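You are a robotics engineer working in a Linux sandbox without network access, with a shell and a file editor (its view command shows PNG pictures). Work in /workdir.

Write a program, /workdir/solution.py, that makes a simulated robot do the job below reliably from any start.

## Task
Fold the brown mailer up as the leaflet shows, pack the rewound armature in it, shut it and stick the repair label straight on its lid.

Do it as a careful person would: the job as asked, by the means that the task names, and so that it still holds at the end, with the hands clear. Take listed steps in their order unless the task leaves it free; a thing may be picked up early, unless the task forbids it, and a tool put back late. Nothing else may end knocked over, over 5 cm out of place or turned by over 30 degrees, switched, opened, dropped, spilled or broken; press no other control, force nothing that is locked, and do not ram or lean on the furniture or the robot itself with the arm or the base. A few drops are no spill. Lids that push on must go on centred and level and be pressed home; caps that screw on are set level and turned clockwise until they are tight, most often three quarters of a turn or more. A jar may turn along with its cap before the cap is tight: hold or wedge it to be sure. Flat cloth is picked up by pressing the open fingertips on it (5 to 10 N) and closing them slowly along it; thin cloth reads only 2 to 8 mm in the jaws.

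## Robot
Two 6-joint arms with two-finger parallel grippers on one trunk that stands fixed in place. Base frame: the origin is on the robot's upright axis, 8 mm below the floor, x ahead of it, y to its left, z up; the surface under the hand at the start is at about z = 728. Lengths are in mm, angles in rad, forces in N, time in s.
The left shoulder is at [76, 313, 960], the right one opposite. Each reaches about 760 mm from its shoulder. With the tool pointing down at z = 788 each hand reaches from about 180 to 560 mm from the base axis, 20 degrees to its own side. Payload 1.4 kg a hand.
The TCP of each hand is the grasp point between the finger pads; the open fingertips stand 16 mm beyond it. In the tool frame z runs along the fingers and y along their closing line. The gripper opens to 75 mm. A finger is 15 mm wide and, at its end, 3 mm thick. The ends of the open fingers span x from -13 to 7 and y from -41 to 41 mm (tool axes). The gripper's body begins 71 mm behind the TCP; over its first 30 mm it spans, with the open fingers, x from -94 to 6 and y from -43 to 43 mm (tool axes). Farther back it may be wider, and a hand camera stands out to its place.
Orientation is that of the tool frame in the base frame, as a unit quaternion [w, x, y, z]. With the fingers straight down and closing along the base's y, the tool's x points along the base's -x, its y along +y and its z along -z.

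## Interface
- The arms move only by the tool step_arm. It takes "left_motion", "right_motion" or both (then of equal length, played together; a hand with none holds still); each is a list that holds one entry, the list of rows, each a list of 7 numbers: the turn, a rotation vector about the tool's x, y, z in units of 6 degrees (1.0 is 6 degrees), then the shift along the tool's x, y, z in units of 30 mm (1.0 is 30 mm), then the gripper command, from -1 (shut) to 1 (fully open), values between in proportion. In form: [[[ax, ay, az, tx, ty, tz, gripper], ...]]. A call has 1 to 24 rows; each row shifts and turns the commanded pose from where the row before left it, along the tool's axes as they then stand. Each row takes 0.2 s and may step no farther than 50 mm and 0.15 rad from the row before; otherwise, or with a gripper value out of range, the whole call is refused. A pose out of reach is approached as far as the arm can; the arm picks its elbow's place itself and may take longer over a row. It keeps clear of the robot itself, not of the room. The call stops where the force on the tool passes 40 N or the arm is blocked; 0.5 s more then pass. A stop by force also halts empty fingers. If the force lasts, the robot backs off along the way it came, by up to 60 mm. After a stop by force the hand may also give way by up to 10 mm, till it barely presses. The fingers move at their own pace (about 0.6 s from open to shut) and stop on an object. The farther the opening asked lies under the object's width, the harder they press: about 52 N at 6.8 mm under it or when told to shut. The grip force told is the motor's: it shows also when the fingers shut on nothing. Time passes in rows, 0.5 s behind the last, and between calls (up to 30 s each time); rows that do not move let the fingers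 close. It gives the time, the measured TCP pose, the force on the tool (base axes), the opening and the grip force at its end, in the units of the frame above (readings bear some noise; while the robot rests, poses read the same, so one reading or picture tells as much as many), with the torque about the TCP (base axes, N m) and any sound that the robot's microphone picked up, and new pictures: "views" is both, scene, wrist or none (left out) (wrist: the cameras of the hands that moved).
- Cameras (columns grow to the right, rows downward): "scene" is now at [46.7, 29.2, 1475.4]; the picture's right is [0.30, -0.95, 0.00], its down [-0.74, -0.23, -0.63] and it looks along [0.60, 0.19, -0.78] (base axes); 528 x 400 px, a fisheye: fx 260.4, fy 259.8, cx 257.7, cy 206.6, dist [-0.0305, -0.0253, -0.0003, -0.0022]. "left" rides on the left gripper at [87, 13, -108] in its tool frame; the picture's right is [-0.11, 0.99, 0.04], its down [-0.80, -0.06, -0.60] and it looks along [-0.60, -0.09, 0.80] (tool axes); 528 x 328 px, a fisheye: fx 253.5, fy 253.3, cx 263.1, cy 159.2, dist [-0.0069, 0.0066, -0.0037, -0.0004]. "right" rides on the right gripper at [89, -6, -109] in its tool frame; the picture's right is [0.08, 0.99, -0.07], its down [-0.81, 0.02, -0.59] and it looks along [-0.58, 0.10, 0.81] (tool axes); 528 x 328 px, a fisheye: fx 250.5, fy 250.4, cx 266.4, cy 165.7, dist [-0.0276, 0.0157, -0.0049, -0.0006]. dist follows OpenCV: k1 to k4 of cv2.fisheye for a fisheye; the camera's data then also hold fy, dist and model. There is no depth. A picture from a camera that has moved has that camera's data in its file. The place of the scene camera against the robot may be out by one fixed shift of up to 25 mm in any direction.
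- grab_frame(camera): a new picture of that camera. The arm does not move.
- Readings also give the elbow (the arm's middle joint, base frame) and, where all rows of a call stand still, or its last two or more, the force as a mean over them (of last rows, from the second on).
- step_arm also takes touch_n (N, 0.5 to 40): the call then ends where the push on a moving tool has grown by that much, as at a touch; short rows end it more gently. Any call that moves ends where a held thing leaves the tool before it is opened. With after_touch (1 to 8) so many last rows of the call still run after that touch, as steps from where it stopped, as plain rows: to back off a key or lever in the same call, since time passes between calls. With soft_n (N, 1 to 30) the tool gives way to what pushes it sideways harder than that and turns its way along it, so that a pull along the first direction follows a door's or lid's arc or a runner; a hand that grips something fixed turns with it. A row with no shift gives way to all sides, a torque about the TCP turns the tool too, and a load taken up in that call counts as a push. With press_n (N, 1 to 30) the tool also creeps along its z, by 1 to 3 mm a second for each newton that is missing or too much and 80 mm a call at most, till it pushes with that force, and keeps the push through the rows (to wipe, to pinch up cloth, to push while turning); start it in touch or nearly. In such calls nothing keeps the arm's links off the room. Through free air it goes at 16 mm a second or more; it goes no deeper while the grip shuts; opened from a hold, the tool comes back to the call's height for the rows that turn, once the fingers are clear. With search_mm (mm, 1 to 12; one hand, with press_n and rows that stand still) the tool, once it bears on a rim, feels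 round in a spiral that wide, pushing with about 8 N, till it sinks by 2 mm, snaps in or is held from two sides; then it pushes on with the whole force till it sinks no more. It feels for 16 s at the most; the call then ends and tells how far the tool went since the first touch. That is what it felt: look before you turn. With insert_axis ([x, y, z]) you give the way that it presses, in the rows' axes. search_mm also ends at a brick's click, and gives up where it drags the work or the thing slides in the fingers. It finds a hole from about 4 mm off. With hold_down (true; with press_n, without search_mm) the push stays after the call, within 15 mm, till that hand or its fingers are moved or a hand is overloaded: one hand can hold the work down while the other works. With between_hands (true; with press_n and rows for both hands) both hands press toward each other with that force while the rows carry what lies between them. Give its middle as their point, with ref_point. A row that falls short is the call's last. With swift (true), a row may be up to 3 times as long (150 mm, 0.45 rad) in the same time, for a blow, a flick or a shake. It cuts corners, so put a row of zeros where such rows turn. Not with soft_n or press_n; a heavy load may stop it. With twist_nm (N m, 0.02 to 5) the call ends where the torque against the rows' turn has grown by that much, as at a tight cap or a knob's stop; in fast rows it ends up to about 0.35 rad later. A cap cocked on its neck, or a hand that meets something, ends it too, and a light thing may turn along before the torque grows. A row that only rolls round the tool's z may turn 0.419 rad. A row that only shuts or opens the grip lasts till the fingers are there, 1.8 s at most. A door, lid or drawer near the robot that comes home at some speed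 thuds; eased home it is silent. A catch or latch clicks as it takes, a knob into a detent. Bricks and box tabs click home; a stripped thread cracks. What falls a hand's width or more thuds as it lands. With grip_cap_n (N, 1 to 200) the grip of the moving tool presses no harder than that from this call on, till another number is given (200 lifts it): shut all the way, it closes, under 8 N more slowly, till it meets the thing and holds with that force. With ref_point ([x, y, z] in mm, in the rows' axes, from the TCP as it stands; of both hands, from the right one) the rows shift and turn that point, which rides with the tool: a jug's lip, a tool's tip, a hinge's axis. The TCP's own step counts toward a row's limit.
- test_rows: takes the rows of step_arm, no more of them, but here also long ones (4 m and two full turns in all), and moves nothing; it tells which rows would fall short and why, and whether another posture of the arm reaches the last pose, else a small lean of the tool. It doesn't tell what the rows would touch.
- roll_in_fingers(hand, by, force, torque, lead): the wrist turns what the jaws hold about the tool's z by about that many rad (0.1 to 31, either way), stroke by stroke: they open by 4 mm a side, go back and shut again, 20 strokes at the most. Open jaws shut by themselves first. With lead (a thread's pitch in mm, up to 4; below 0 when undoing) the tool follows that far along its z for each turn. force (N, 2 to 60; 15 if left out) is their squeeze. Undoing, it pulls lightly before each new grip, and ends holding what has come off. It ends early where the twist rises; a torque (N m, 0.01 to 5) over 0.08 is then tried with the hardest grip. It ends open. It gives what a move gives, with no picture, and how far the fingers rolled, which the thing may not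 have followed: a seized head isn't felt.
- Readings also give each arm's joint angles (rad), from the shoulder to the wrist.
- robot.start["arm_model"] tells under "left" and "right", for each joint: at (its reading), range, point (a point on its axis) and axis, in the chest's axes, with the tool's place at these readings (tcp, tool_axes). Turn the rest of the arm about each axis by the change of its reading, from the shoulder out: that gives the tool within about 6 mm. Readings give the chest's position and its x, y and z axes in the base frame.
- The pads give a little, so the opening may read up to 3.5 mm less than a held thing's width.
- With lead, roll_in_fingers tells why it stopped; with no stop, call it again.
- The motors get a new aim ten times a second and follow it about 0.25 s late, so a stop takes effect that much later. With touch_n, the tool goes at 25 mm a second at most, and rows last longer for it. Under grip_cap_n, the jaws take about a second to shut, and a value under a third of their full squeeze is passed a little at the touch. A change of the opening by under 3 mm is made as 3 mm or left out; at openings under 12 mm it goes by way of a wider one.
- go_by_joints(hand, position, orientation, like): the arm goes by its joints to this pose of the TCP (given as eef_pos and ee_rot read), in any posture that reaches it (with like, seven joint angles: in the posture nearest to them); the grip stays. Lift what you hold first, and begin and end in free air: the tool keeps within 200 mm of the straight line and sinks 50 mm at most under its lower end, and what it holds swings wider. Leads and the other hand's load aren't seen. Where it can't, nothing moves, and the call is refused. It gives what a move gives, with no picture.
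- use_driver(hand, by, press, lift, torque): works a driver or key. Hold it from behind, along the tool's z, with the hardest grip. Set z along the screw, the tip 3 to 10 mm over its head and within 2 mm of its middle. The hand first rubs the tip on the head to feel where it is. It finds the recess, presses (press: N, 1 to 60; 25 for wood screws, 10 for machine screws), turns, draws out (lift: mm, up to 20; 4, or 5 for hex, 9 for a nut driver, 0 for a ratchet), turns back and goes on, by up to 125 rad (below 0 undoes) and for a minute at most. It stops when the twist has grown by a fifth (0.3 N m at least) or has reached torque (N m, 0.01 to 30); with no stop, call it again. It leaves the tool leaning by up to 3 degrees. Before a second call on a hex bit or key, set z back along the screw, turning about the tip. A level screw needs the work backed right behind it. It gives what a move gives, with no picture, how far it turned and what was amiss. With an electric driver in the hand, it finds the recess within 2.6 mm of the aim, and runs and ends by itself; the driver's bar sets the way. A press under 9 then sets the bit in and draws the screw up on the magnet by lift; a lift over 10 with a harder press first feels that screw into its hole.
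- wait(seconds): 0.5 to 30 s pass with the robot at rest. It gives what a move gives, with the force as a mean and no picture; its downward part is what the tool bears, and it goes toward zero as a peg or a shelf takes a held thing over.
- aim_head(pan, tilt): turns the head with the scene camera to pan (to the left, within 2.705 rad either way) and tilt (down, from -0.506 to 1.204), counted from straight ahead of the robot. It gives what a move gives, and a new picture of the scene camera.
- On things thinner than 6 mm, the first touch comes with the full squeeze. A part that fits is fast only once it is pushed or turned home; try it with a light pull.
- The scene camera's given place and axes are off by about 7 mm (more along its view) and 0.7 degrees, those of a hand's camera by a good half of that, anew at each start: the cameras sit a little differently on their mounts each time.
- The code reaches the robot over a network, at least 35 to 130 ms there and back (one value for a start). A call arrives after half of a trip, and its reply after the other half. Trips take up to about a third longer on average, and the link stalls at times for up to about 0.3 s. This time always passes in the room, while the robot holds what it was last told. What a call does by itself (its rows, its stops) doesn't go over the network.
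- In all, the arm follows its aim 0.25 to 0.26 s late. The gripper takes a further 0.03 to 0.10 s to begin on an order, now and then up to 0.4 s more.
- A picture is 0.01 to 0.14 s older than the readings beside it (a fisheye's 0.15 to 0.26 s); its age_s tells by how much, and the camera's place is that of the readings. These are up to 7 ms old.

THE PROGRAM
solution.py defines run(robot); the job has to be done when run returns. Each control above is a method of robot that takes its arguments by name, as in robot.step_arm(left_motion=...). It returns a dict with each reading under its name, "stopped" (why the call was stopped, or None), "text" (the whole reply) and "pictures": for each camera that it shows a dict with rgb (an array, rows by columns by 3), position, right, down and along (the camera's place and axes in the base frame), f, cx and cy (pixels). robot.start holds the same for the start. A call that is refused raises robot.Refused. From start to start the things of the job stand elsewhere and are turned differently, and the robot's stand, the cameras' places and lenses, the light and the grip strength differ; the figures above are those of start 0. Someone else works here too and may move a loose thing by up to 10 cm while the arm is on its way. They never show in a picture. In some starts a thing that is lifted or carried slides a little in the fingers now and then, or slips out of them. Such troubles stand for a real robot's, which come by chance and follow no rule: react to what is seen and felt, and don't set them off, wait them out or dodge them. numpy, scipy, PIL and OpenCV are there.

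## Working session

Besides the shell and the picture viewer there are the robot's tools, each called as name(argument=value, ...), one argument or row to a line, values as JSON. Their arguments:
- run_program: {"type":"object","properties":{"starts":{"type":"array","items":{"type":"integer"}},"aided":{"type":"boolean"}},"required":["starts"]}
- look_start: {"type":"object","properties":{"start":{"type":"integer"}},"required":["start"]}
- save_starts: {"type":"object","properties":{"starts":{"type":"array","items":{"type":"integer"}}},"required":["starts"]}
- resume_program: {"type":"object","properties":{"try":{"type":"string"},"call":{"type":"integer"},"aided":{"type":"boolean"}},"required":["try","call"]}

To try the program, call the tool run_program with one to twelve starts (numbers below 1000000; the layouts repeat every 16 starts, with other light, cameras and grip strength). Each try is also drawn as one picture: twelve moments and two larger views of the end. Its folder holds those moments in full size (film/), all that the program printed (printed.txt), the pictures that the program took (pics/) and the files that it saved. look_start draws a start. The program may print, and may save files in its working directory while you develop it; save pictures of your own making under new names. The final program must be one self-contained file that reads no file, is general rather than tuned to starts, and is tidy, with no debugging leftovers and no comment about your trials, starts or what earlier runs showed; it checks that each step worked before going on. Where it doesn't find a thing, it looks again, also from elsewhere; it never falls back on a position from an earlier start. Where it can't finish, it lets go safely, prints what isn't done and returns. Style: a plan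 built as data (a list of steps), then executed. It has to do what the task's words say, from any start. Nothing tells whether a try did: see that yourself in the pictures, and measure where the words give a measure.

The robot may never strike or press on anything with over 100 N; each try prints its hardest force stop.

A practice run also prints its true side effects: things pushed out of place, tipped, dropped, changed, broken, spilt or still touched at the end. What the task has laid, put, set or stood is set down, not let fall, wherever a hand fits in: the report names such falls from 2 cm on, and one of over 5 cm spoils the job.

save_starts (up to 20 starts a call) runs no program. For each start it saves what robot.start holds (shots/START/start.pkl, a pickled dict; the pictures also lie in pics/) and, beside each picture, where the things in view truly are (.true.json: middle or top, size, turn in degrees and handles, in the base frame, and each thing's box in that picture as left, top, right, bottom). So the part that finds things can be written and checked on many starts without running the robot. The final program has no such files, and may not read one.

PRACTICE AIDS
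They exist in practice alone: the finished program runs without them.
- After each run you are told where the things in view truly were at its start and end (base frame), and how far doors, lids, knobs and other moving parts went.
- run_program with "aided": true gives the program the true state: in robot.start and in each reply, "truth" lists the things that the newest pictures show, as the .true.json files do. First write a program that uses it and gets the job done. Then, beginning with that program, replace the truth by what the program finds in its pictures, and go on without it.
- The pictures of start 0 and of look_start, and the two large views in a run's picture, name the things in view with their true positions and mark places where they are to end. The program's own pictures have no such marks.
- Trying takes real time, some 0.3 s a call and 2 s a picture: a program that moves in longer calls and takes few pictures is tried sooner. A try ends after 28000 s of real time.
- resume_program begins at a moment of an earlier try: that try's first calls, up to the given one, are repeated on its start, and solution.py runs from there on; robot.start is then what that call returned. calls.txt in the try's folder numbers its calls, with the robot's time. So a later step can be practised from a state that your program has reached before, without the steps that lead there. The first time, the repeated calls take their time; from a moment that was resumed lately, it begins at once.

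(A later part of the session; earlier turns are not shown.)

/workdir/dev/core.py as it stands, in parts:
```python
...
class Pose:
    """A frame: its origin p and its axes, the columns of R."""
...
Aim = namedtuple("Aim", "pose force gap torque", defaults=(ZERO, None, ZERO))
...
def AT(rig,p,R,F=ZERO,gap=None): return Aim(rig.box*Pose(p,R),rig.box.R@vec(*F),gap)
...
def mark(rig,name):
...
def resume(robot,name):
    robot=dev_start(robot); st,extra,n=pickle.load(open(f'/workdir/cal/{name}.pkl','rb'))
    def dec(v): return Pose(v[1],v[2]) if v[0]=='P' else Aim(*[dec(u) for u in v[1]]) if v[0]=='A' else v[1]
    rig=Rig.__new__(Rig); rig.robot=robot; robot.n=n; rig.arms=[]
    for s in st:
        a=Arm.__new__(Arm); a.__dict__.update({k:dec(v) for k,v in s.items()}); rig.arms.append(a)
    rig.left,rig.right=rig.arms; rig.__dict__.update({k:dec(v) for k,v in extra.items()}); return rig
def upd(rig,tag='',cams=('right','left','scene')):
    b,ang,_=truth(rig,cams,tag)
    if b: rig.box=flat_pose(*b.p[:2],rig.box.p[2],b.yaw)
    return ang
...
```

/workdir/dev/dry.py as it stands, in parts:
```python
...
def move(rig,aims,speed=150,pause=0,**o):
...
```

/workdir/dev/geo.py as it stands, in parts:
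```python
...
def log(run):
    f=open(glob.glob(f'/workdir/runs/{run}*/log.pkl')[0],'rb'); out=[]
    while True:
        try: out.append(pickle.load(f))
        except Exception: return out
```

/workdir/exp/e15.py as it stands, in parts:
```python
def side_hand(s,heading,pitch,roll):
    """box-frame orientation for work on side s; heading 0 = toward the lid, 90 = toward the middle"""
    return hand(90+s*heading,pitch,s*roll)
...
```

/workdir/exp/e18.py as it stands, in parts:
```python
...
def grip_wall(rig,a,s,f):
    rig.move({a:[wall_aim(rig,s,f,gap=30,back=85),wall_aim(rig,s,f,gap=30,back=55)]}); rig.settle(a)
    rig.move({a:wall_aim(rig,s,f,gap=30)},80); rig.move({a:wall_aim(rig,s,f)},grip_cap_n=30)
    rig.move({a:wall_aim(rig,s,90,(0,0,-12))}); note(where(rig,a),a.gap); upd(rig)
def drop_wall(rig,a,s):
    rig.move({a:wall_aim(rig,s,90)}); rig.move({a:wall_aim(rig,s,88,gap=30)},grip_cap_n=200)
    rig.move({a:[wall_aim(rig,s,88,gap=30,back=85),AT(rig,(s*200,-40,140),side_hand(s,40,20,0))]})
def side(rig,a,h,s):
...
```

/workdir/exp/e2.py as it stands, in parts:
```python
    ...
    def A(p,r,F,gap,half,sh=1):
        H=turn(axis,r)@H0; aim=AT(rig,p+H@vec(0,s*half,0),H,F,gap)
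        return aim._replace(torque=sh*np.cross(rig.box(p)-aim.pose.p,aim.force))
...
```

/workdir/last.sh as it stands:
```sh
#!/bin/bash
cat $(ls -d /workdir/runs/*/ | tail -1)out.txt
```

```bash
cd /workdir && for f in dev/devtools.py dev/rec.py dev/tail.py dev/dry.py exp/e2.py exp/e9.py exp/e11.py; do echo "#### $f"; cat $f; done
```

```text
#### dev/devtools.py
import sys, pickle, re, traceback
np.set_printoptions(precision=1, suppress=True, linewidth=200)
def note(*a):
    print(re.sub(r' +',' ',' '.join(f'{x:.1f}' if isinstance(x,float) else str(x) for x in a)).replace('[ ','['),flush=True)
def dev_start(robot):
    sys.stdout=open('out.txt','w',buffering=1)
    return Rec(robot)
SHORT={'front wall':'F','back wall':'B','lid':'lid','tuck flap':'tuck'}
for s_ in ('left','right'):
    for a_,b_ in (('outer wall','o'),('wall top','t'),('inner wall','i'),('front ear','fe'),('back ear','be'),('lid wing','w')): SHORT[s_+' '+a_]=s_[0].upper()+b_
_SEEN={}; _ALL={}
def truth(rig,cams=('scene',),tag='',show=True):
    T={}; rig.robot.tag=tag
    for c in cams:
        for t in rig.robot.grab_frame(camera=c).get('truth',[]): T[t['name']]=t
    rig.robot.tag=''
    m=T.get('brown mailer'); ang={SHORT[n[13:]]:int(t['now']) for n,t in T.items() if 'now' in t}
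    box=flat_pose(m['centre'][0],m['centre'][1],m['centre'][2]-1.4,m['yaw']) if m else None
    snd=re.findall(r'^.*(?:sound|heard).*$',rig.heard,re.M); rig.heard=''
    if m: ang['box']=tuple(int(v) for v in (*m['centre'],m['yaw'],m['tilt']))
    if show:
        new={k:v for k,v in sorted(ang.items()) if np.abs(np.subtract(v,_SEEN.get(k,0))).max()>1}; _SEEN.update(new)
        note(f'#{rig.robot.n}',tag,' '.join(f'{k}={v}' for k,v in new.items()),*snd)
    _ALL.update(ang); ang=dict(_ALL)
    return box,ang,T
def dev_rig(robot,start):
    robot=dev_start(robot); rig=Rig(robot); errs,p,yaw=pickle.load(open(f'/workdir/cal/{start}.pkl','rb'))
    for a,e in zip(rig.arms,errs): a.errors=e; a.read(robot.start); rig.rebase(a)
    rig.box=flat_pose(*p,yaw); return rig
def AT(rig,p,R,F=ZERO,gap=None): return Aim(rig.box*Pose(p,R),rig.box.R@vec(*F),gap)
def where(rig,a): return f"{a.name[0]} {(rig.box.inverse()*a.pose).p} F{rig.box.R.T@a.push()}"
import os
def mark(rig,name):
    st=[{k:v for k,v in a.__dict__.items()} for a in rig.arms]
    def enc(v):
        if isinstance(v,Pose): return ('P',v.p,v.R)
        if isinstance(v,Aim): return ('A',[enc(u) for u in v])
        return ('V',v)
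    extra={k:enc(v) for k,v in rig.__dict__.items() if k not in('robot','left','right','arms')}
    pickle.dump(([{k:enc(v) for k,v in s.items()} for s in st],extra,rig.robot.n),open(f'/workdir/cal/{name}.pkl','wb'))
    note('MARK',name,rig.robot.n)
def resume(robot,name):
    robot=dev_start(robot); st,extra,n=pickle.load(open(f'/workdir/cal/{name}.pkl','rb'))
    def dec(v): return Pose(v[1],v[2]) if v[0]=='P' else Aim(*[dec(u) for u in v[1]]) if v[0]=='A' else v[1]
    rig=Rig.__new__(Rig); rig.robot=robot; robot.n=n; rig.arms=[]
    for s in st:
        a=Arm.__new__(Arm); a.__dict__.update({k:dec(v) for k,v in s.items()}); rig.arms.append(a)
    rig.left,rig.right=rig.arms; rig.__dict__.update({k:dec(v) for k,v in extra.items()}); return rig
def upd(rig,tag='',cams=('right','left','scene')):
    b,ang,_=truth(rig,cams,tag)
    if b: rig.box=flat_pose(*b.p[:2],rig.box.p[2],b.yaw)
    return ang
_UN=[0]
def unreached(a,aim,q):
    t=a.true_pose(q).twist_to(aim.pose); _UN[0]+=1
    if _UN[0]%10==1: note('unreached',a.name,aim.pose.p,np.degrees(q),np.degrees(norm(t[:3])),norm(t[3:]))
DRY=False
#### dev/rec.py
import pickle as _pk
class Rec:
    """development wrapper: logs every call and reply"""
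    def __init__(s,r):
        s._r=r; s.start=r.start; s.Refused=r.Refused; s.n=0; s.tag=''
        s.f=open('log.pkl','wb'); _pk.dump(('start',{},r.start,''),s.f); s.f.flush()
    def __getattr__(s,name):
        f=getattr(s._r,name)
        def g(**kw):
            s.n+=1
            o=f(**kw); _pk.dump((name,kw,o,s.tag),s.f); s.f.flush(); return o
        return g
#### dev/tail.py
_run=run
def run(robot):
    try: _run(robot)
    except Exception as e:
        tb=traceback.extract_tb(e.__traceback__)
        note('CRASH',repr(e),[(f.name,f.lineno) for f in tb[1:6]])
#### dev/dry.py
"""dry.py : run solution.py without the robot; reports reach and clearances"""
import sys,io,types,numpy as np
sys.path.insert(0,'/workdir'); import solution as S
class Fake:
    start=None; Refused=RuntimeError; n=0; tag=''
    def __getattr__(s,k): return lambda **kw:{'text':'','stopped':None}
S.dev_start=lambda r:r
HAND=np.array([(x,y,z) for x,ys,z in ((6,43,-87),(-94,43,-87),(6,43,-117),(-94,43,-117),(105,25,-110),(105,25,-145)) for y in(-ys,ys)],float)
def check(rig,a,aim,q,ok):
    P=np.vstack([aim.pose(HAND)]); pts=a.chain(q)[0]; msg=[]
    if not ok: t=a.true_pose(q).twist_to(aim.pose); msg.append(f'UNREACHED {np.degrees(S.norm(t[:3])):.0f}deg {S.norm(t[3:]):.0f}mm q={np.degrees(q).round()}')
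    if P[:,2].min()<rig.box.p[2]+8: msg.append(f'table {P[:,2].min()-rig.box.p[2]:.0f}')
    d=lambda p:np.hypot(np.maximum(p[:,0]-160,0),np.maximum(p[:,2]-893,0)).min()
    c=min(d(P[P[:,2]>845]) if (P[:,2]>845).any() else 99,d(pts[3:])-35)
    if c<15: msg.append(f'plate {c:.0f}')
    return msg
def move(rig,aims,speed=150,pause=0,**o):
    for a,path in aims.items():
        path=[path] if isinstance(path,S.Aim) else list(path); out=[]
        for k,aim in enumerate(path):
            if aim.gap is None: aim=aim._replace(gap=a.aim.gap)
            last=a.aim
            for s in (.34,.67,1):
                m=S.between(last,aim,s); a.aim_q,ok=a.solve(m.pose,a.aim_q)
            msg=check(rig,a,aim,a.aim_q,ok); a.aim=aim; a.q=a.aim_q; a.pose=aim.pose; a.gap=aim.gap
            if msg: out.append((k,msg))
        if out:
            f=sys._getframe(1); print(f.f_code.co_name,f.f_lineno,a.name,f'{len(out)}/{len(path)}',out[0],out[-1] if len(out)>1 else '')
def jump(rig,a,pose):
    a.aim_q,_=a.solve(pose,S.vec(0,.5,1.5,1,1.57,0)); a.aim=a.aim._replace(pose=pose); move(rig,{a:a.aim})
S.Rig.move=move; S.Rig.jump=jump; S.Rig.settle=lambda *a,**k:None; S.mark=lambda *a:None; S.note=lambda *a:None; S.where=lambda *a:''
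S.Rig.take=lambda s,r:r; S.DRY=True
S.upd=lambda *a,**k:{}; S.truth=lambda *a,**k:(None,{},{})
if __name__=='__main__': S._run(Fake())
#### exp/e2.py
def drag(rig,goal,c=(0,15),r=95,N=5):
    L,R=rig.arms; b0=rig.box; mid=b0.toward(goal,.5); d=mid.R.T@Y
    spots={a:vec(*c,4)+a.side*r*d for a in (L,R)}; Hs={L:hand(-15,0),R:hand(15,0)}
    for a in (L,R): rig.jump(a,Pose(b0(spots[a])+40*Z,Hs[a]))
    rig.move({a:[Aim(Pose(b0(spots[a])+20*Z,Hs[a]),ZERO,0),Aim(Pose(b0(spots[a]),Hs[a])),Aim(Pose(b0(spots[a]),Hs[a]),-N*Z)] for a in (L,R)},60)
    spots={a:b0.inverse()(a.pose.p) for a in (L,R)}
    P=lambda a,s:b0.toward(goal,s)(spots[a])
    rig.move({a:[Aim(Pose(P(a,s),Hs[a]),N*(-Z+.6*unit(P(a,s+.01)-P(a,s)))) for s in np.linspace(0,1,8)] for a in (L,R)},50); note(where(rig,L),where(rig,R))
    rig.move({a:Aim(Pose(a.pose.p,Hs[a]),-N*Z) for a in (L,R)})
    rig.move({a:[Aim(Pose(a.pose.p,Hs[a])),Aim(Pose(a.pose.p+40*Z,Hs[a]))] for a in (L,R)},60); upd(rig)

def pinch(rig,a,crease,d,length,top=42,cap=18,N=13):
    """crease: point on the crease (box), d: direction to the free edge (box)"""
    d=vec(*d); c=vec(*crease,0); axis=np.cross(d,Z); D=rig.box.R@d
    hd=bearing(D)-90*np.sign(D[1]); H0=rig.box.R.T@hand(hd); s=np.sign(H0[:,1]@d)
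    def A(p,r,F,gap,half,sh=1):
        H=turn(axis,r)@H0; aim=AT(rig,p+H@vec(0,s*half,0),H,F,gap)
        return aim._replace(torque=sh*np.cross(rig.box(p)-aim.pose.p,aim.force))
    def tips(): return f"A{rig.box.inverse()(a.pose((0,-s*a.gap/2,0)))} B{rig.box.inverse()(a.pose((0,s*a.gap/2,0)))} {a.gap}"
    p=c+d*(length+5-75)
    rig.move({a:[A(p+40*Z,-2,ZERO,75,37.5),A(p+10*Z,-2,ZERO,75,37.5)]}); rig.settle(a,within=1.2)
    rig.move({a:[A(p+3*Z,-2,ZERO,75,37.5),A(p+2.5*Z,-2,-N*Z,75,37.5,.6)]},60); note(tips())
    rig.move({a:a.aim._replace(gap=0)},400,grip_cap_n=cap); note(tips())
    p=rig.box.inverse()(a.pose((0,-s*a.gap/2,0))); h=a.gap/2
    rig.move({a:[A(p,r,-N*Z,0,h) for r in np.linspace(5,top,6)]},150); note(tips()); truth(rig,('right','left'))
    rig.move({a:[A(p,top,ZERO,0,h),A(p+3*Z,top,ZERO,75,h)]},400); 
    rig.move({a:A(p+40*Z+15*d,0,ZERO,75,h)},300,grip_cap_n=200); return upd(rig)
#### exp/e9.py
def lift(rig,a,c,d,length,f,t,top,holder,g=20,lean=10,hd=0,dbg=False):
    d=vec(*d); c=vec(*c,0); axis=np.cross(d,Z); H0=hand(hd); s=np.sign(H0[:,1]@d)
    def pad(p,F=ZERO,r=lean):
        H=turn(axis,-r)@H0; return AT(rig,p-H@vec(0,s*g/2,0),H,F,g)
    def pos(): return rig.box.inverse()(a.pose((0,s*g/2,0)))
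    e=c+length*d; hold=holder.aim
    rig.move({a:[pad(e+8*d+40*Z),pad(e+8*d+12*Z)]})
    rig.move({a:[pad(e+8*d),pad(e+8*d,-3*Z),pad(e,-3*Z-3*d)]},50)
    rig.move({a:pad(e-2*d,-3*Z-f*d),holder:hold._replace(force=hold.force+rig.box.R@d*f*.45)}); note(pos(),where(rig,a),where(rig,holder))
    r=(pos()-c)@d
    def edge(al):
        R=turn(axis,al); k=np.interp(al,(0,25,60),(1,1,.25))
        return pad(c+R@d*r-np.interp(al,(0,30,90),(0,0,10))*Z,R@(-k*f*d+t*Z),lean+max(0,al-30)/4),hold._replace(force=hold.force+rig.box.R@d*f*.45*k)
    A=[edge(al) for al in np.linspace(0,top,10)]
    if dbg:
        for u,v in A: rig.move({a:u,holder:v},80); note(pos(),where(rig,a)); upd(rig)
    else: rig.move({a:[u for u,v in A],holder:[v for u,v in A]},80); note(pos(),where(rig,a)); upd(rig)
    rig.move({a:[pad(c+turn(axis,al)@d*(r+k)) for al,k in ((top*.8,0),(top*.6,6),(top*.5,30))],holder:hold},100)
    return upd(rig,'free')
def stick(rig,c,d,al,r,H,t=0,off=4):
    R=turn(np.cross(d,Z),al); return AT(rig,vec(*c,1.5)+R@(r*vec(*d)-off*Z),H,R@Z*t,0)
def press(rig,a,p,H,N,gap):
    rig.move({a:[AT(rig,(*p,90),H,gap=gap),AT(rig,(*p,20),H)]}); rig.move({a:[AT(rig,(*p,4),H),AT(rig,(*p,4),H,(0,0,-N))]},60)
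def up(rig,a,z=100):
    p=a.pose.p; rig.move({a:[Aim(Pose(p,a.aim.pose.R)),Aim(Pose((p[0],p[1],max(p[2],rig.box.p[2]+z)),a.aim.pose.R))]})
#### exp/e11.py
x=25; H0=hand(0,0)
def floor(b): return hinge((0,BACK_Y,1.5),-X,b)
def held(rig,b,f,F=ZERO,T=0,box=None,gap=0):
    box=box or rig.box
    P=box*floor(b)*hinge((0,FRONT_Y,1.5),-X,f); tip=P*Pose((x,FRONT_Y-WALL+35,1.5),turn(X,90)@H0); F=box.R@vec(*F)
    return Aim(tip,F,gap,np.cross(P((x,FRONT_Y,1.5))-tip.p,F)-T*box.R@X)
def run(robot):
    rig=resume(robot,'side'); L,R=rig.arms
    rig.move({R:AT(rig,(0,-130,50),hand(0))})
    press(rig,L,(x,70),hand(0,0,-45),16,0)
    if lift(rig,R,(x,BACK_Y),-Y,151.2,11,2,30,L).get('B',9)<2: return
    mark(rig,'x1')
    def scoop(b,depth,gap,F=ZERO,z=0):
        H=turn(X,55)@H0
        return AT(rig,floor(b)((x,FRONT_Y-WALL+depth,z))+H@vec(0,gap/2,0),H,floor(b).R@vec(*F),gap)
    rig.move({R:[scoop(0,-25,50,z=40),scoop(0,-15,50,z=10)]})
    rig.move({R:[scoop(0,-12,50,(0,0,-1.5),2.5),scoop(0,8,50,(0,1.5,-1.5),2.5)]},60); note(where(rig,R)); upd(rig)
    rig.move({R:[scoop(8,15,45,(0,2,1.5)),scoop(20,25,30,(0,1.5,2)),scoop(35,35,14,(0,.5,1))]},60); note(where(rig,R)); truth(rig,('right','left'))
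    rig.move({R:held(rig,35,0)},grip_cap_n=25,pause=1); note(where(rig,R),R.gap); truth(rig,('right','left'))
    rig.move({R:[held(rig,b,0,floor(b).R@Z*t) for b,t in ((50,1),(65,1.4),(50,.5),(40,0))]},100)
    rig.move({L:[AT(rig,(x,70,4),hand(0,0,-45)),AT(rig,(x,90,130),hand(0,0,-45)),AT(rig,(x,270,150),hand(0,0,-45))]})
    rig.move({R:[held(rig,40-f,f,(0,0,-V),T) for f,V,T in ((10,3,200),(20,5,300),(30,5,200),(40,5,100))]},80); note(where(rig,R)); upd(rig)
    rig.move({R:[held(rig,0,f,(0,0,-7),2*f) for f in (60,75,90,100)]},100); note(where(rig,R)); upd(rig)
    mark(rig,'x2')
```

```bash
cd /workdir && for f in exp/e14.py exp/e15.py exp/e16.py exp/e18.py dev/geo.py dev/mont.py dev/cal7.py; do echo "#### $f"; cat $f; done; ./last.sh
```

```text
#### exp/e14.py
def run(robot):
    rig=resume(robot,'x2'); L,R=rig.arms
    HL=hand(0,0,-35)
    rig.move({R:[held(rig,0,f,(0,0,-4),4*max(0,f-49)) for f in (80,60,48)]},100)
    rig.move({L:AT(rig,(x,120,160),HL)}); press(rig,L,(x,25),HL,15,0)
    rig.move({R:held(rig,0,48,gap=25)},100,grip_cap_n=200); rig.move({R:Aim(R.aim.pose*Pose((0,0,-50)))}); upd(rig)
    def S(al,M,r=48): return stick(rig,(x,FRONT_Y),-Y,al,r,hand(0,0,58),M/r)
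    hold=L.aim
    def go(P,v=80):
        A=[S(*p) for p in P]; rig.move({R:A,L:[hold._replace(force=hold.force-.4*a.force*(1,1,0)) for a in A]},v); note(where(rig,L),where(rig,R)); upd(rig)
    rig.move({R:[AT(rig,(x,-115,45),hand(0,0,58),gap=0),AT(rig,(x,-110,25),hand(0,0,58))]})
    go([(35,0),(50,0),(70,80),(90,170),(105,210),(120,240,45),(135,270,42)])
    go([(143,350,40),(148,420,38)])
    rig.move({R:R.aim._replace(force=rig.box.R@vec(0,3.5,-11))})
    H=hand(0,0,-50)
    rig.move({L:[AT(rig,(x,25,4),HL),AT(rig,(x,70,90),HL),AT(rig,(x,265,140),H),AT(rig,(x,265,30),H),AT(rig,(x,215,30),H)]}); note(where(rig,R)); upd(rig)
    hold=R.aim
    def go(P,v=100):
        A=[stick(rig,(x,BACK_Y),Y,al,r,H,M/r) for al,r,M in P]; rig.move({L:A,R:[hold._replace(force=hold.force-.6*a.force*(1,1,0)) for a in A]},v); note(where(rig,L),where(rig,R)); return upd(rig)
    go([(22,180,0),(40,175,80),(55,150,110),(65,90,130),(75,50,150),(90,50,180),(105,50,210),(120,50,240)])
    go([(130,48,250),(137,46,270)])
    def down(al,V,k): return stick(rig,(x,BACK_Y),Y,al,44,H)._replace(force=rig.box.R@vec(0,-k*V,-V))
    rig.move({L:down(136,6,.42)})
    rig.move({R:[S(*p) for p in ((135,150,38),(110,50,30),(90,0,25),(40,0,25),(15,0,90))]},80); note(where(rig,L)); upd(rig)
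    for p in ((142,9,.33),(147,12,.28),(150,14,.25)):
        rig.move({L:down(*p)},60); note(where(rig,L)); upd(rig)
    rig.robot.wait(seconds=10); upd(rig)
    rig.move({L:[stick(rig,(x,BACK_Y),Y,al,r,H,M/r) for al,r,M in ((135,44,150),(110,48,50),(90,50,0),(55,60,0))]},80); upd(rig)
    mark(rig,'x3'); turn_box(rig)
#### exp/e15.py
def side_hand(s,heading,pitch,roll):
    """box-frame orientation for work on side s; heading 0 = toward the lid, 90 = toward the middle"""
    return hand(90+s*heading,pitch,s*roll)
def hold_floor(rig,a,s,N=16):
    """a comes from side s"""
    H=side_hand(s,90,35,-10)
    rig.move({a:[AT(rig,(s*190,-40,130),side_hand(s,60,25,0),gap=0),AT(rig,(s*100,-15,100),H)]}); press(rig,a,(s*15,0),H,N,0)
def leave_floor(rig,a,s):
    H=side_hand(s,90,35,-10)
    rig.move({a:[AT(rig,(s*15,0,4),H),AT(rig,(s*20,-8,95),H),AT(rig,(s*190,-40,130),side_hand(s,60,25,0))]})
def ear(rig,a,s,e,wall,top=150,hold=5):
    """e=+1 back, -1 front"""
    H=side_hand(s,0,25,48) if e>0 else side_hand(s,0,15,48); z=14
    c=vec(s*EAR_X,e*(BACK_Y+z*cos(wall)),z); axis=-s*e*Z
    def S(al,M=0,r=31,dz=0):
        R=turn(axis,al); n=R@Y*e; return AT(rig,c+R@X*s*r+7*n+dz*Z,H,-n*M/r,0)
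    if e>0: rig.move({a:[AT(rig,(s*175,0,70),H,gap=0),AT(rig,(s*170,68,25),H),AT(rig,(s*127,68,z),H)]})
    else: rig.move({a:[AT(rig,(s*165,-50,80),H,gap=0),AT(rig,(s*165,-68,22),H),AT(rig,(s*127,-66,z),H)]})
    rig.move({a:[S(al,M) for al,M in ((-5,0),(10,50),(25,60),(45,30),(70,40),(95,55),(120,68),(135,75),(top,85))]},70); note(where(rig,a)); upd(rig)
    rig.robot.wait(seconds=hold)
    rig.move({a:[S(al,M) for al,M in ((130,40),(110,20),(90,0),(70,0))]+[AT(rig,(s*135,0,25),H),AT(rig,(s*160,-10,90),H)]},100); return upd(rig)
def turn_box(rig):
    global x
    L,R=rig.arms; x=75
    rig.move({L:[AT(rig,(25,150,60),hand(0,0,-50)),Aim(Pose((330,300,900),hand(-20,0,-20)))]})
    a=held(rig,0,85,gap=30); top=a._replace(pose=a.pose*Pose((0,0,-55)))
    rig.move({R:[AT(rig,(x,-90,80),hand(0,0,30)),top]}); rig.settle(R); rig.move({R:a},80); upd(rig)
    rig.move({R:held(rig,0,85)},grip_cap_n=25); upd(rig)
    b0=rig.box; goal=flat_pose(395,10,b0.p[2],-82)
    rig.move({R:[held(rig,0,85,(0,0,-1),0,b0.toward(goal,s)) for s in np.linspace(0,1,6)]},100); rig.box=goal; upd(rig)
    rig.move({R:R.aim._replace(gap=30,force=ZERO)},100,grip_cap_n=200)
    rig.move({R:[Aim(R.aim.pose*Pose((0,0,-60))),AT(rig,(150,-60,130),hand(70)),AT(rig,(190,-40,130),side_hand(1,60,25,0))]}); A=upd(rig)
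    mark(rig,'x4')
    for s,a,h in ((-1,L,R),(1,R,L)):
        hold_floor(rig,h,-s)
        ear(rig,a,s,-1,A.get('F',85)); ear(rig,a,s,1,A.get('B',80))
        if s<0: leave_floor(rig,h,-s)
    mark(rig,'x5')
#### exp/e16.py
def on_inner(s,o,phi,r,y,off):
    P=panel_poses({('outer',s):o,('top',s):phi/2,('inner',s):phi/2})['inner',s]
    return P((s*(INNER_X+r),y,-off)),P.R
def side_lift(rig,a,s,f=5.5):
    H=side_hand(s,0,0,10); y=-5; g=24; out=H[:,1]*np.sign(H[0,1]*s)
    def tip(p,F=ZERO): return AT(rig,vec(*p)-out*g/2,H,F,g)
    e=vec(s*END_X,y,0); d=s*X
    rig.move({a:[tip(e+12*d+90*Z),tip(e+12*d+12*Z)]})
    rig.move({a:[tip(e+12*d),tip(e+12*d,-3*Z),tip(e,-3*Z-3*d),tip(e-2*d,-3*Z-f*d)]},50); note(where(rig,a))
    def edge(al,f,t,k=0):
        p,R=on_inner(s,al,0,55.5+k,y,0); return tip(p,R@(-f*d+t*Z))
    rig.move({a:[edge(al,f,t) for al,f,t in ((0,f,0),(5,f,.6),(10,f,1),(15,f,1.3),(20,f-.5,1.4),(25,f-1,1.4))]},60); note(where(rig,a)); upd(rig)
    rig.move({a:[edge(25,0,0,4),edge(23,0,0,25)]},100); return upd(rig)
def roll_aim(rig,s,o,phi,r,roll,gap,F):
    p,R=on_inner(s,o,phi,r,-5,np.interp(phi,(0,90),(3,0))); H=side_hand(s,0,np.interp(o,(30,80),(5,25)),roll)
    if gap is None: gap=(100.5-s*p[0])/cos(roll)
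    out=H[:,1]*np.sign(H[0,1]*s); F=R@Z*F
    if phi>100: F=F*(0,0,1)
    return AT(rig,p+out*gap/2,H,F,gap)
def side_roll(rig,a,s):
    for P in ([(35,18,47,33,0,.5),(50,18,47,35,0,.6),(65,18,45,38,20,.7),(78,18,43,41,50,.8),(90,20,42,41,60,1.5),(90,40,42,41,60,2.5),(90,60,43,41,None,1.5)],[(90,90,43,30,None,1.5)],[(90,112,42,22,None,2),(90,135,42,15,None,2)],[(90,155,42,8,None,2)],[(90,180,42,0,None,0)]):
        rig.move({a:[roll_aim(rig,s,*p) for p in P]},70); note(where(rig,a),a.gap); upd(rig)
    rig.move({a:a.aim._replace(gap=0)},grip_cap_n=15); note(where(rig,a),a.gap); upd(rig)
def side_scoop(rig,a,s):
    H=side_hand(s,0,5,33)
    rig.move({a:[AT(rig,(s*240,-5,20),H,gap=0),AT(rig,(s*238,-5,2),H,(0,0,-1)),AT(rig,(s*212,-5,2),H,(-s*1.5,0,-1))]},60); note(where(rig,a))
    def S(o,phi,r):
        aim=roll_aim(rig,s,o,phi,r,33,0,1); return aim._replace(force=aim.force-rig.box.R@X*s*1.5)
    rig.move({a:[S(3,18,50),S(14,20,50),S(25,20,50)]},70); note(where(rig,a)); upd(rig)
def run(robot):
    rig=resume(robot,'x5'); L,R=rig.arms
    side_lift(rig,R,1); side_scoop(rig,R,1)
    if _ALL.get('Ro',20)<10: return
    mark(rig,'x6')
    side_roll(rig,R,1)
    rig.move({R:R.aim._replace(gap=30)},grip_cap_n=200); upd(rig); mark(rig,'x7')
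#### exp/e18.py
def wall_aim(rig,s,f=90,F=ZERO,gap=0,box=None,back=0,T=ZERO):
    box=box or rig.box
    P=box*hinge((0,FRONT_Y,1.5),-X,f-90); tip=P*Pose((s*35,FRONT_Y,26),side_hand(s,90,30,0))*Pose((0,0,-back)); F=box.R@vec(*F)
    return Aim(tip,F,gap,np.cross(P((s*35,FRONT_Y,1.5))-tip.p,F)+box.R@vec(*T))
def grip_wall(rig,a,s,f):
    rig.move({a:[wall_aim(rig,s,f,gap=30,back=85),wall_aim(rig,s,f,gap=30,back=55)]}); rig.settle(a)
    rig.move({a:wall_aim(rig,s,f,gap=30)},80); rig.move({a:wall_aim(rig,s,f)},grip_cap_n=30)
    rig.move({a:wall_aim(rig,s,90,(0,0,-12))}); note(where(rig,a),a.gap); upd(rig)
def drop_wall(rig,a,s):
    rig.move({a:wall_aim(rig,s,90)}); rig.move({a:wall_aim(rig,s,88,gap=30)},grip_cap_n=200)
    rig.move({a:[wall_aim(rig,s,88,gap=30,back=85),AT(rig,(s*200,-40,140),side_hand(s,40,20,0))]})
def side(rig,a,h,s):
    tilted=rig.box*Pose(5*Z)*hinge((-s*OUTER_X,0,0),-s*Y,3)*hinge((0,BACK_Y,0),-X,4)
    H=side_hand(s,0,5,30)
    rig.move({h:wall_aim(rig,-s,box=tilted),a:[AT(rig,(s*240,-5,90),H,gap=0)]}); upd(rig)
    rig.move({a:[AT(rig,(s*240,-5,20),H),AT(rig,(s*238,-5,3),H),AT(rig,(s*215,-5,3),H)]},80); note(where(rig,a))
    def S(o,phi,r):
        aim=roll_aim(rig,s,o,phi,r,33,0,1); return aim._replace(force=aim.force-rig.box.R@X*s*1.5)
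    rig.move({a:[S(8,8,50),S(15,14,50),S(25,16,50)],h:[wall_aim(rig,-s,90,(0,0,-6)),wall_aim(rig,-s,90,(0,0,-14))]},70); note(where(rig,a)); upd(rig)
    for P in ([(35,10,47,33,0,.5),(50,8,45,35,0,.6),(65,8,42,38,20,.7),(78,8,36,41,50,.8),(90,10,30,41,60,1.5),(90,30,30,41,60,4)],[(90,50,33,41,None,2.5),(90,65,38,41,None,1.5)],[(90,90,40,30,None,1.5)],[(90,112,40,22,None,2),(90,135,40,15,None,2)],[(90,155,40,8,None,2)],[(90,176,40,-2,None,0)]):
        rig.move({a:[roll_aim(rig,s,*p) for p in P]},70); note(where(rig,a),a.gap); upd(rig)
    rig.move({a:roll_aim(rig,s,90,180,40,-4,10,0)._replace(gap=0)},grip_cap_n=20); note(where(rig,a),a.gap); upd(rig)
    rig.move({a:a.aim._replace(gap=30)},grip_cap_n=200); upd(rig)
def run(robot):
    rig=resume(robot,'x5'); L,R=rig.arms
    leave_floor(rig,L,-1); grip_wall(rig,L,-1,78); mark(rig,'x6')
    side(rig,R,L,1); mark(rig,'x7')
#### dev/geo.py
import pickle,json,numpy as np,cv2
def load(s):
    d=pickle.load(open(f'/workdir/shots/{s}/start.pkl','rb'))
    T={}
    for c in ['scene','left','right']:
        for t in json.load(open(f'/workdir/shots/{s}/pics/000_{c}.true.json'))['things']: T[t['name']]=t
    return d,T
def project(p,P):
    P=np.asarray(P,float)-p['position']
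    x,y,z=P@p['right'],P@p['down'],P@p['along']
    r=np.hypot(x,y)+1e-9; t=np.arctan2(r,z); k=p['dist']
    td=t*(1+k[0]*t**2+k[1]*t**4+k[2]*t**6+k[3]*t**8)
    return np.stack([p['cx']+p['f']*td*x/r,p['cy']+p['fy']*td*y/r],-1)
def ray(p,uv):
    uv=np.asarray(uv,float); a=(uv[...,0]-p['cx'])/p['f']; b=(uv[...,1]-p['cy'])/p['fy']
    td=np.hypot(a,b)+1e-9; t=td.copy(); k=p['dist']
    for _ in range(12): t=td/(1+k[0]*t**2+k[1]*t**4+k[2]*t**6+k[3]*t**8)
    s=np.sin(t)/td
    return (a*s)[...,None]*np.array(p['right'])+(b*s)[...,None]*np.array(p['down'])+np.cos(t)[...,None]*np.array(p['along'])
def onz(p,uv,z):
    d=ray(p,uv); return p['position']+d*((z-p['position'][2])/d[...,2:3])
import glob
def log(run):
    f=open(glob.glob(f'/workdir/runs/{run}*/log.pkl')[0],'rb'); out=[]
    while True:
        try: out.append(pickle.load(f))
        except Exception: return out
#### dev/mont.py
import sys,cv2,numpy as np
# mont.py out cols scale files...   (wrist pictures are turned upright)
out,cols,sc=sys.argv[1],int(sys.argv[2]),float(sys.argv[3]); ims=[]
for f in sys.argv[4:]:
    im=cv2.imread(f)
    if f.endswith('left.png') or f.endswith('right.png'): im=im[::-1,::-1].copy()
    im=cv2.resize(im,None,fx=sc,fy=sc,interpolation=cv2.INTER_CUBIC if sc>1 else cv2.INTER_AREA)
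    cv2.putText(im,f.split('/')[-1][:-4],(3,14),0,0.5,(0,255,255),1); ims.append(im)
H=max(i.shape[0] for i in ims);W=max(i.shape[1] for i in ims)
M=np.zeros((H*-(-len(ims)//cols),W*cols,3),np.uint8)
for k,i in enumerate(ims): M[k//cols*H:k//cols*H+i.shape[0],k%cols*W:k%cols*W+i.shape[1]]=i
cv2.imwrite(out,M)
#### dev/cal7.py
import sys; sys.path.insert(0,'dev')
from core import *
import geo,time
L=geo.log('003'); arms=[Arm(h,L[0][2]) for h in('left','right')]; box=flat_pose(335,4,723,-75); shots=[]
for i,(n,k,o,t) in enumerate(L):
    if n=='grab_frame':
        a=arms[k['camera']=='right']; a.read(L[i-1][2]); v=View(o['pictures'][a.name])
        shots.append(Shot(a,a.q,a.reading.inverse()*v.told,sight_blank(v,box)))
t=time.time(); b,r=calibrate(arms,shots,[],box,(.3,.3,.3,.2)); print(time.time()-t,b.p,b.yaw,r)
np.set_printoptions(precision=3)
for a in arms: print(a.errors)
for a in arms:
    E=[]
    for s in shots:
        if s.arm is a: E.append(a.true_pose(s.q).twist_to(b*s.sighting.pose*s.mount.nudged(a.errors['camera']).inverse()))
    print(np.std(E,0)*[57,57,57,1,1,1])
pickle.dump(([a.errors for a in arms],b.p,b.yaw),open('cal/7.pkl','wb'))
l [-39.2 -46.9 24.2] F[0.8 -0.3 -12.5] 2.3
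#199 B=72 F=89 Lbe=85 Lfe=97 Rbe=84 Rfe=100 box=(399, 7, 724, -83, 0)
MARK x6 199
#203 Lo=2 box=(398, 10, 733, -83, 6)
r [217.6 -5.8 0.8] F[-0. 0.5 0.2]
r [190.6 -5.9 61.7] F[0. -0. 2.]
#208 F=91 Lo=0 Ri=8 Ro=25 Rt=9 box=(396, 18, 724, -83, 0)
r [104.9 -10.5 72.9] F[-3.4 0.6 -3. ] 59.7
#212 Rbe=91 Ri=12 Ro=90 Rt=20
r [85. -7.7 63.8] F[-3.3 1.6 -3.6] 52.4
#216 Rt=52
r [80.4 -6.8 51. ] F[-0.6 0.3 -2.8] 55.5
#220 Rt=77
r [82.4 -4. 32.4] F[-0. 0.2 -3.1] 38.4
#224 Rbe=89 Ri=46 Rt=86
r [87.4 -3.3 27.4] F[0.1 0.2 -2.8] 27.4
#228 Rfe=97 Ri=63 Rt=88
r [92.5 -3.2 26.7] F[0.7 1.1 -3.3] 14.1
#232 Rfe=94 Ri=100 Rt=71
r [95.3 -2.7 25.6] F[0.3 0.8 -2.7] 9.9
#236 Rfe=89 Ri=103 Rt=76
#240 
MARK x7 240
```

```bash
cd /workdir && ls runs/044_start7 runs/044_start7/film; ls runs/044_start7/pics | tail -4; ls shots; ls tmp | head -50; ls pics
```

```text
runs/044_start7:
calls.txt
film
film.png
log.pkl
out.txt
pics
printed.txt
solution.py

runs/044_start7/film:
00_215s.png
01_215s.png
02_228s.png
03_230s.png
04_235s.png
05_238s.png
06_242s.png
07_244s.png
08_245s.png
09_246s.png
10_249s.png
11_249s.png
275_left.json
275_left.png
276_scene.json
276_scene.png
0
1
10
11
12
13
14
15
2
3
4
5
6
7
8
9
D.pkl
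a.png
all0.png
all1.png
b.png
m.png
o.txt
```

View /workdir/runs/044_start7/film.png

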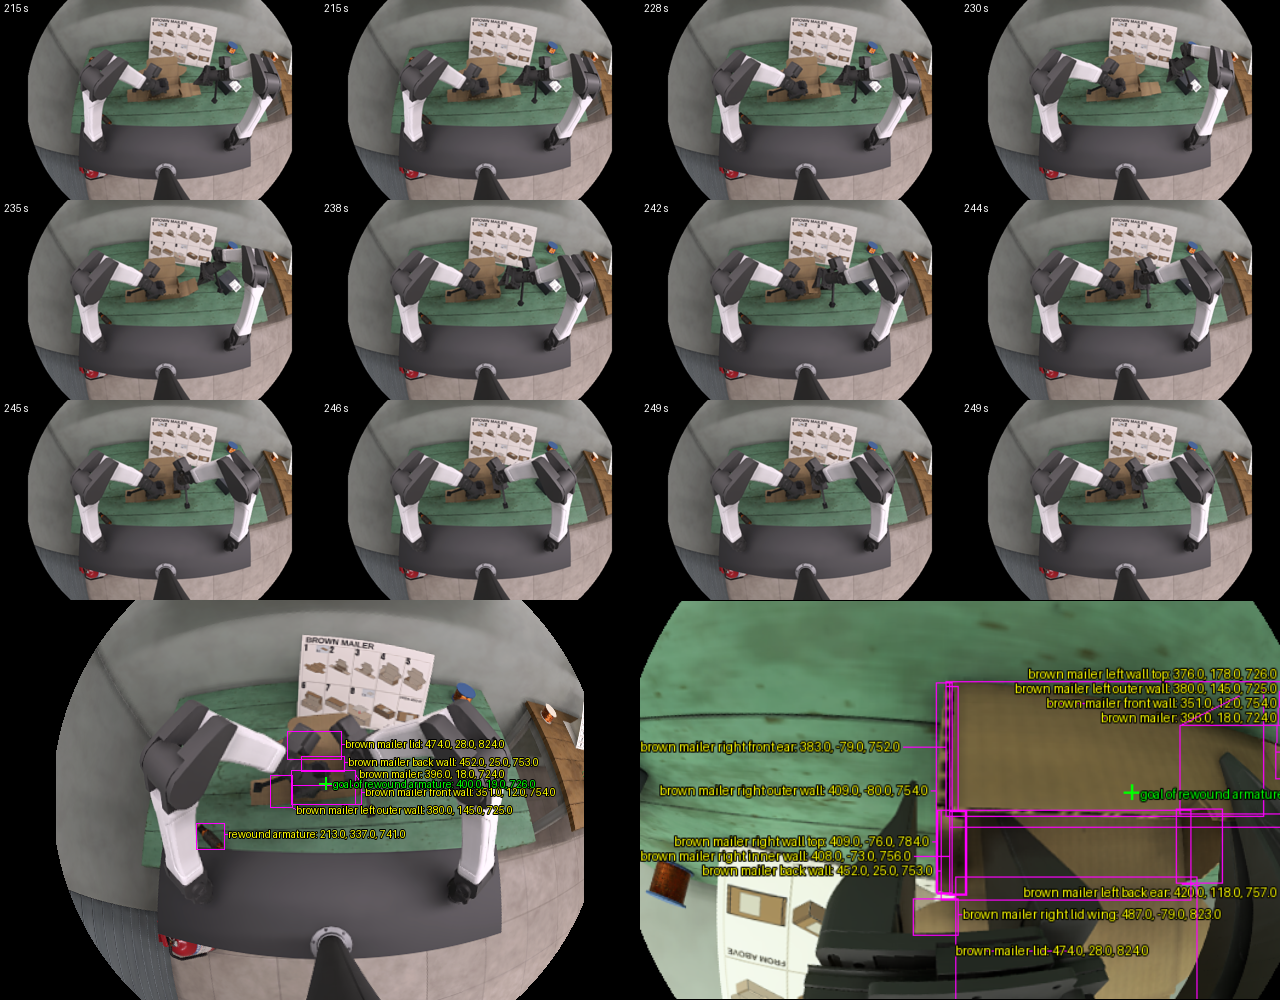

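View /workdir/start0/pics/000_scene.png

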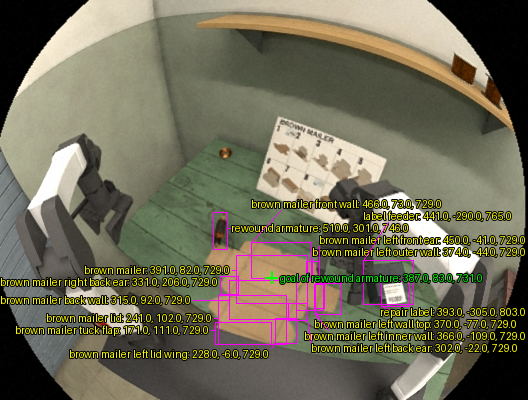

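```bash
cd /workdir && python3 - <<'E'
import sys; sys.path.insert(0,'dev')
import geo
L=geo.log('044')
for i,(n,k,o,t) in enumerate(L):
    if n=='step_arm' and i>len(L)-14: print(i,list(o.keys()) if i==len(L)-4 else '', o['text'][:900].replace('\n',' | '),'\n')
E
```

```text
42  time_s: 246.2 | left_eef_pos: [345.0, 54.3, 760.5] | left_ee_rot: [0.176, 0.641, 0.723, -0.188] | left_force: [0.7, 2.3, 16.5] | left_ft_torque: [-0.4, 0.01, -0.03] | left_grip_width: 2.3 | left_grasp_force: 29.5 | left_joint angles: [0.609, 0.553, 0.0, 2.098, 0.161, 1.159, -0.773] | left_elbow: [190.0, 209.1, 1185.2] | right_eef_pos: [400.9, -83.3, 759.3] | right_ee_rot: [0.188, -0.054, 0.98, -0.02] | right_force: [-3.9, -4.5, 4.0] | right_ft_torque: [0.46, -0.08, -0.03] | right_grip_width: 14.1 | right_grasp_force: 12.7 | right_joint angles: [0.613, 0.656, 0.0, 1.887, 0.293, 1.803, 0.466] | right_elbow: [208.2, -196.1, 1169.1] | right joints allow a turn about the tool's z of: [1.571, -1.047] | chest position: [-0.2, -0.1, 959.8] | chest axes: [[1.0, 0.0, 0.0003], [0.0, 1.0, 0.0], [-0.0003, 0.0, 1.0]] | head pan, tilt: [0.0, 1.15] 

46  time_s: 247.8 | left_eef_pos: [345.1, 54.4, 760.5] | left_ee_rot: [0.176, 0.641, 0.723, -0.188] | left_force: [1.0, 2.6, 16.4] | left_ft_torque: [-0.17, 0.05, -0.02] | left_grip_width: 2.3 | left_grasp_force: 29.6 | left_joint angles: [0.609, 0.553, 0.0, 2.098, 0.161, 1.161, -0.773] | left_elbow: [190.0, 209.1, 1185.2] | right_eef_pos: [401.7, -85.6, 758.6] | right_ee_rot: [0.191, -0.059, 0.979, -0.043] | right_force: [-2.5, -2.1, 4.3] | right_ft_torque: [0.25, 0.01, 0.0] | right_grip_width: 9.9 | right_grasp_force: 18.2 | right_joint angles: [0.625, 0.67, 0.0, 1.868, 0.318, 1.847, 0.464] | right_elbow: [208.9, -191.9, 1166.9] | right joints allow a turn about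 the tool's z of: [1.571, -0.873] | chest position: [-0.2, -0.1, 959.8] | chest axes: [[1.0, 0.0, 0.0003], [0.0, 1.0, 0.0], [-0.0003, 0.0, 1.0]] | head pan, tilt: [0.0, 1.15] 

50 ['stopped', 'text', 'time_s', 'left_eef_pos', 'left_ee_rot', 'left_force', 'left_mean force', 'left_ft_torque', 'left_grip_width', 'left_grasp_force', 'left_joint angles', 'left_elbow', 'right_eef_pos', 'right_ee_rot', 'right_force', 'right_mean force', 'right_ft_torque', 'right_grip_width', 'right_grasp_force', 'right_joint angles', 'right_elbow', "right joints allow a turn about the tool's z of", 'chest position', 'chest axes', 'head pan, tilt', 'truth', 'pictures'] time_s: 249.0 | left_eef_pos: [345.1, 54.3, 760.5] | left_ee_rot: [0.176, 0.641, 0.723, -0.188] | left_force: [0.4, 1.7, 17.4] | left_mean force: [0.37, 2.25, 17.77] | left_ft_torque: [-0.1, -0.03, 0.02] | left_grip_width: 2.3 | left_grasp_force: 30.6 | left_joint angles: [0.609, 0.553, 0.0, 2.098, 0.161, 1.161, -0.773] | left_elbow: [190.0, 209.1, 1185.2] | right_eef_pos: [402.1, -85.3, 758.4] | right_ee_rot: [0.193, -0.059, 0.978, -0.042] | right_force: [-1.4, -0.6, 2.5] | right_mean force: [-0.71, -0.71, 1.79] | right_ft_torque: [0.0, 0.01, -0.04] | right_grip_width: 29.6 | right_grasp_force: 0.1 | right_joint angles: [0.625, 0.67, 0.0, 1.869, 0.311, 1.847, 0.463] | right_elbow: [208.9, -191.9, 1166.9] | right joints allow a turn about the tool's z of: [1.571, -0.873] | chest position: [-0.2, -0.1, 959.8] | chest axes: [[1.0, 0.0, 0.0003], [0.0, 1.0, 0.0], [-0.0003, 0.0, 1.0]] | head pan, tilt: [0.0, 1.15] 
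```

```bash
cd /workdir && cat > exp/e19.py <<'E'
def off_side(rig,a,s):
    rig.move({a:[Aim(a.aim.pose*Pose((0,0,-60))),AT(rig,(s*170,-30,130),side_hand(s,40,20,0))]}); upd(rig,'off')
def run(robot):
    rig=resume(robot,'x7'); L,R=rig.arms
    off_side(rig,R,1)
    drop_wall(rig,L,-1); A=upd(rig,'free')
    grip_wall(rig,R,1,A['F']); mark(rig,'x8')
    side(rig,L,R,-1)
    off_side(rig,L,-1); drop_wall(rig,R,1); upd(rig,'free'); mark(rig,'x9')
E
./build.sh exp/e2.py exp/e9.py exp/e11.py exp/e15.py exp/e16.py exp/e18.py exp/e19.py; sed -i "s/S.upd=lambda \*a,\*\*k:{}/import collections; S.upd=lambda *a,**k:collections.defaultdict(lambda:85)/" dev/dry.py; python3 dev/dry.py
```

```text
(no output)
```

resume_program(
  try="044_start7",
  call=240,
  aided=true,
)

```text
start 7: the program ran to its end; ended at 296 s after 71 calls; force stops 0; side effects: none; picture: runs/045_start7/film.png
truly, at the start (base frame, mm): brown mailer middle [335.0, 4.0, 724.0], turned -75.0 degrees; rewound armature middle [213.0, 337.0, 741.0], turned 52.0 degrees; brown mailer inside top [339.0, 5.0, 726.0], turned -75.0 degrees; repair label middle [413.0, -435.0, 798.0], turned -54.0 degrees; brown mailer left back ear middle [378.0, 134.0, 724.0], turned to 0.0 degrees (shut 90.0, open 0.0); brown mailer left outer wall middle [302.0, 128.0, 724.0], turned to -0.0 degrees (shut 90.0, open 0.0); brown mailer left wall top middle [294.0, 160.0, 724.0], turned to -0.0 degrees (shut 90.0, open 0.0); brown mailer left lid wing middle [453.0, 147.0, 724.0], turned to 0.0 degrees (shut 90.0, open 0.0); brown mailer left inner wall middle [286.0, 191.0, 724.0], turned to -0.0 degrees (shut 90.0, open 0.0); brown mailer back wall middle [408.0, 24.0, 724.0], turned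 to -0.0 degrees (shut 90.0, open 0.0); brown mailer right inner wall middle [383.0, -182.0, 724.0], turned to -0.0 degrees (shut 90.0, open 0.0); brown mailer left front ear middle [234.0, 97.0, 724.0], turned to -0.0 degrees (shut 90.0, open 0.0); brown mailer right wall top middle [375.0, -151.0, 724.0], turned to -0.0 degrees (shut 90.0, open 0.0); brown mailer lid middle [480.0, 42.0, 724.0], turned to -0.0 degrees (shut 90.0, open 0.0); brown mailer right outer wall middle [367.0, -119.0, 724.0], turned to -0.0 degrees (shut 90.0, open 0.0); brown mailer right front ear middle [292.0, -126.0, 724.0], turned to -0.0 degrees (shut 90.0, open 0.0)
truly, at the end (base frame, mm): brown mailer middle [392.0, 7.0, 724.0], turned -84.0 degrees; rewound armature middle [213.0, 337.0, 741.0], turned 52.0 degrees; brown mailer inside top [396.0, 8.0, 726.0], turned -84.0 degrees; repair label middle [413.0, -435.0, 798.0], turned -54.0 degrees; brown mailer left wall top middle [378.0, 141.0, 774.0], turned to 49.1 degrees (shut 90.0, open 0.0); brown mailer left inner wall middle [381.0, 114.0, 788.0], turned to 56.6 degrees (shut 90.0, open 0.0); brown mailer left outer wall middle [380.0, 123.0, 748.0], turned to 51.4 degrees (shut 90.0, open 0.0); brown mailer left lid wing middle [459.0, 123.0, 823.0], turned to 0.9 degrees (shut 90.0, open 0.0); brown mailer left front ear middle [356.0, 99.0, 752.0], turned to 89.1 degrees (shut 90.0, open 0.0); brown mailer right wall top middle [401.0, -87.0, 784.0], turned to 76.2 degrees (shut 90.0, open 0.0); brown mailer left back ear middle [418.0, 107.0, 757.0], turned to 85.5 degrees (shut 90.0, open 0.0); brown mailer right lid wing middle [480.0, -93.0, 823.0], turned to 0.5 degrees (shut 90.0, open 0.0); brown mailer right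 outer wall middle [401.0, -91.0, 754.0], turned to 89.7 degrees (shut 90.0, open 0.0); brown mailer right inner wall middle [401.0, -84.0, 756.0], turned to 102.9 degrees (shut 90.0, open 0.0); brown mailer right back ear middle [437.0, -84.0, 757.0], turned to 89.3 degrees (shut 90.0, open 0.0); brown mailer front wall middle [345.0, 3.0, 754.0], turned to 90.0 degrees (shut 90.0, open 0.0)
truly, parts that move: brown mailer left back ear turns from 90 (shut) to 0 (open) degrees: 0 at the start, 0 to 90.9 on the way, 85.5 at the end; brown mailer left outer wall turns from 90 (shut) to 0 (open) degrees: -0 at the start, -0 to 90.6 on the way, 51.4 at the end; brown mailer left wall top turns from 90 (shut) to 0 (open) degrees: -0 at the start, -0 to 89.9 on the way, 49.1 at the end; brown mailer left lid wing turns from 90 (shut) to 0 (open) degrees: 0 at the start, 0 to 0.9 on the way, 0.9 at the end; brown mailer left inner wall turns from 90 (shut) to 0 (open) degrees: -0 at the start, -0.3 to 110.9 on the way, 56.6 at the end; brown mailer back wall turns from 90 (shut) to 0 (open) degrees: -0 at the start, -0 to 73.2 on the way, 71.8 at the end; brown mailer right inner wall turns from 90 (shut) to 0 (open) degrees: -0 at the start, -0 to 103.9 on the way, 102.9 at the end; brown mailer left front ear turns from 90 (shut) to 0 (open) degrees: -0 at the start, -0 to 97.1 on the way, 89.1 at the end
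```

```bash
cd /workdir && ./last.sh
```

```text
#244 off B=72 F=91 Lbe=85 Lfe=97 Rbe=89 Ri=102 Ro=89 Rt=76 box=(397, 18, 724, -83, 0)
#250 free box=(395, 18, 724, -83, 0)
r [36.6 -44.6 25.4] F[-0.5 0.1 -12.7] 2.7
#260 
MARK x8 260
#264 box=(391, 14, 732, -83, 5)
l [-220.2 -5.1 1.9] F[1.7 0.5 -1.7]
l [-192.9 -6.1 63.8] F[0.6 0.2 0.6]
#269 Li=8 Lo=26 Lt=9 box=(391, 8, 725, -83, 0)
l [-105.2 -9. 74.9] F[4.7 1.4 -4. ] 60.4
#273 Lbe=90 Li=12 Lo=90 Lt=17
l [-85.9 -8.5 62.3] F[4. 1.2 -3.6] 51.7
#277 Lt=53
l [-80.4 -7.2 51.4] F[2.2 1.2 -4.4] 54.7
#281 Lt=77
l [-81.1 -3.9 33.6] F[1.1 1.1 -5. ] 39.1
#285 Li=40 Lt=89
l [-86.3 -3.6 27.5] F[0.4 0.6 -3.7] 27.0
#289 Li=62
l [-90.9 -3.3 27.5] F[-0.4 1.5 -4.4] 15.2
#293 Lfe=91 Li=95 Lt=74
l [-95.2 -3.7 27.8] F[-0.1 1.8 -5.1] 9.5
#297 Lfe=89 Li=110 Lt=69
#301 Lbe=88 Li=93 Lo=88
#305 off Lbe=85 Li=56 Lo=51 Lt=49
#311 free 
MARK x9 311
```

```bash
cd /workdir && ls runs/045_start7/pics | grep png | tr '\n' ' ' | cut -c1-900; sed -n 40,60p runs/045_start7/calls.txt | cut -c1-100
```

```text
278_scene.png 280_right.png 281_left.png 282_scene.png 286_right.png 287_left.png 288_scene.png 296_right.png 297_left.png 298_scene.png 300_right.png 301_left.png 302_scene.png 305_right.png 306_left.png 307_scene.png 309_right.png 310_left.png 311_scene.png 313_right.png 314_left.png 315_scene.png 317_right.png 318_left.png 319_scene.png 321_right.png 322_left.png 323_scene.png 325_right.png 326_left.png 327_scene.png 329_right.png 330_left.png 331_scene.png 333_right.png 334_left.png 335_scene.png 337_right.png 338_left.png 339_scene.png 341_right.png 342_left.png 343_scene.png 347_right.png 348_left.png 349_scene.png 
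40 49.0 s grab_frame
41 49.0 s grab_frame
42 49.1 s grab_frame
43 51.5 s step_arm
44 52.7 s step_arm
45 52.8 s grab_frame
46 52.8 s grab_frame
47 52.9 s grab_frame
48 54.9 s step_arm
49 55.0 s grab_frame
50 55.0 s grab_frame
51 56.5 s step_arm
52 56.6 s grab_frame
53 56.7 s grab_frame
54 60.3 s step_arm
55 64.5 s step_arm
56 66.9 s step_arm
57 66.9 s grab_frame
58 67.0 s grab_frame
59 67.1 s grab_frame
60 70.9 s step_arm
```

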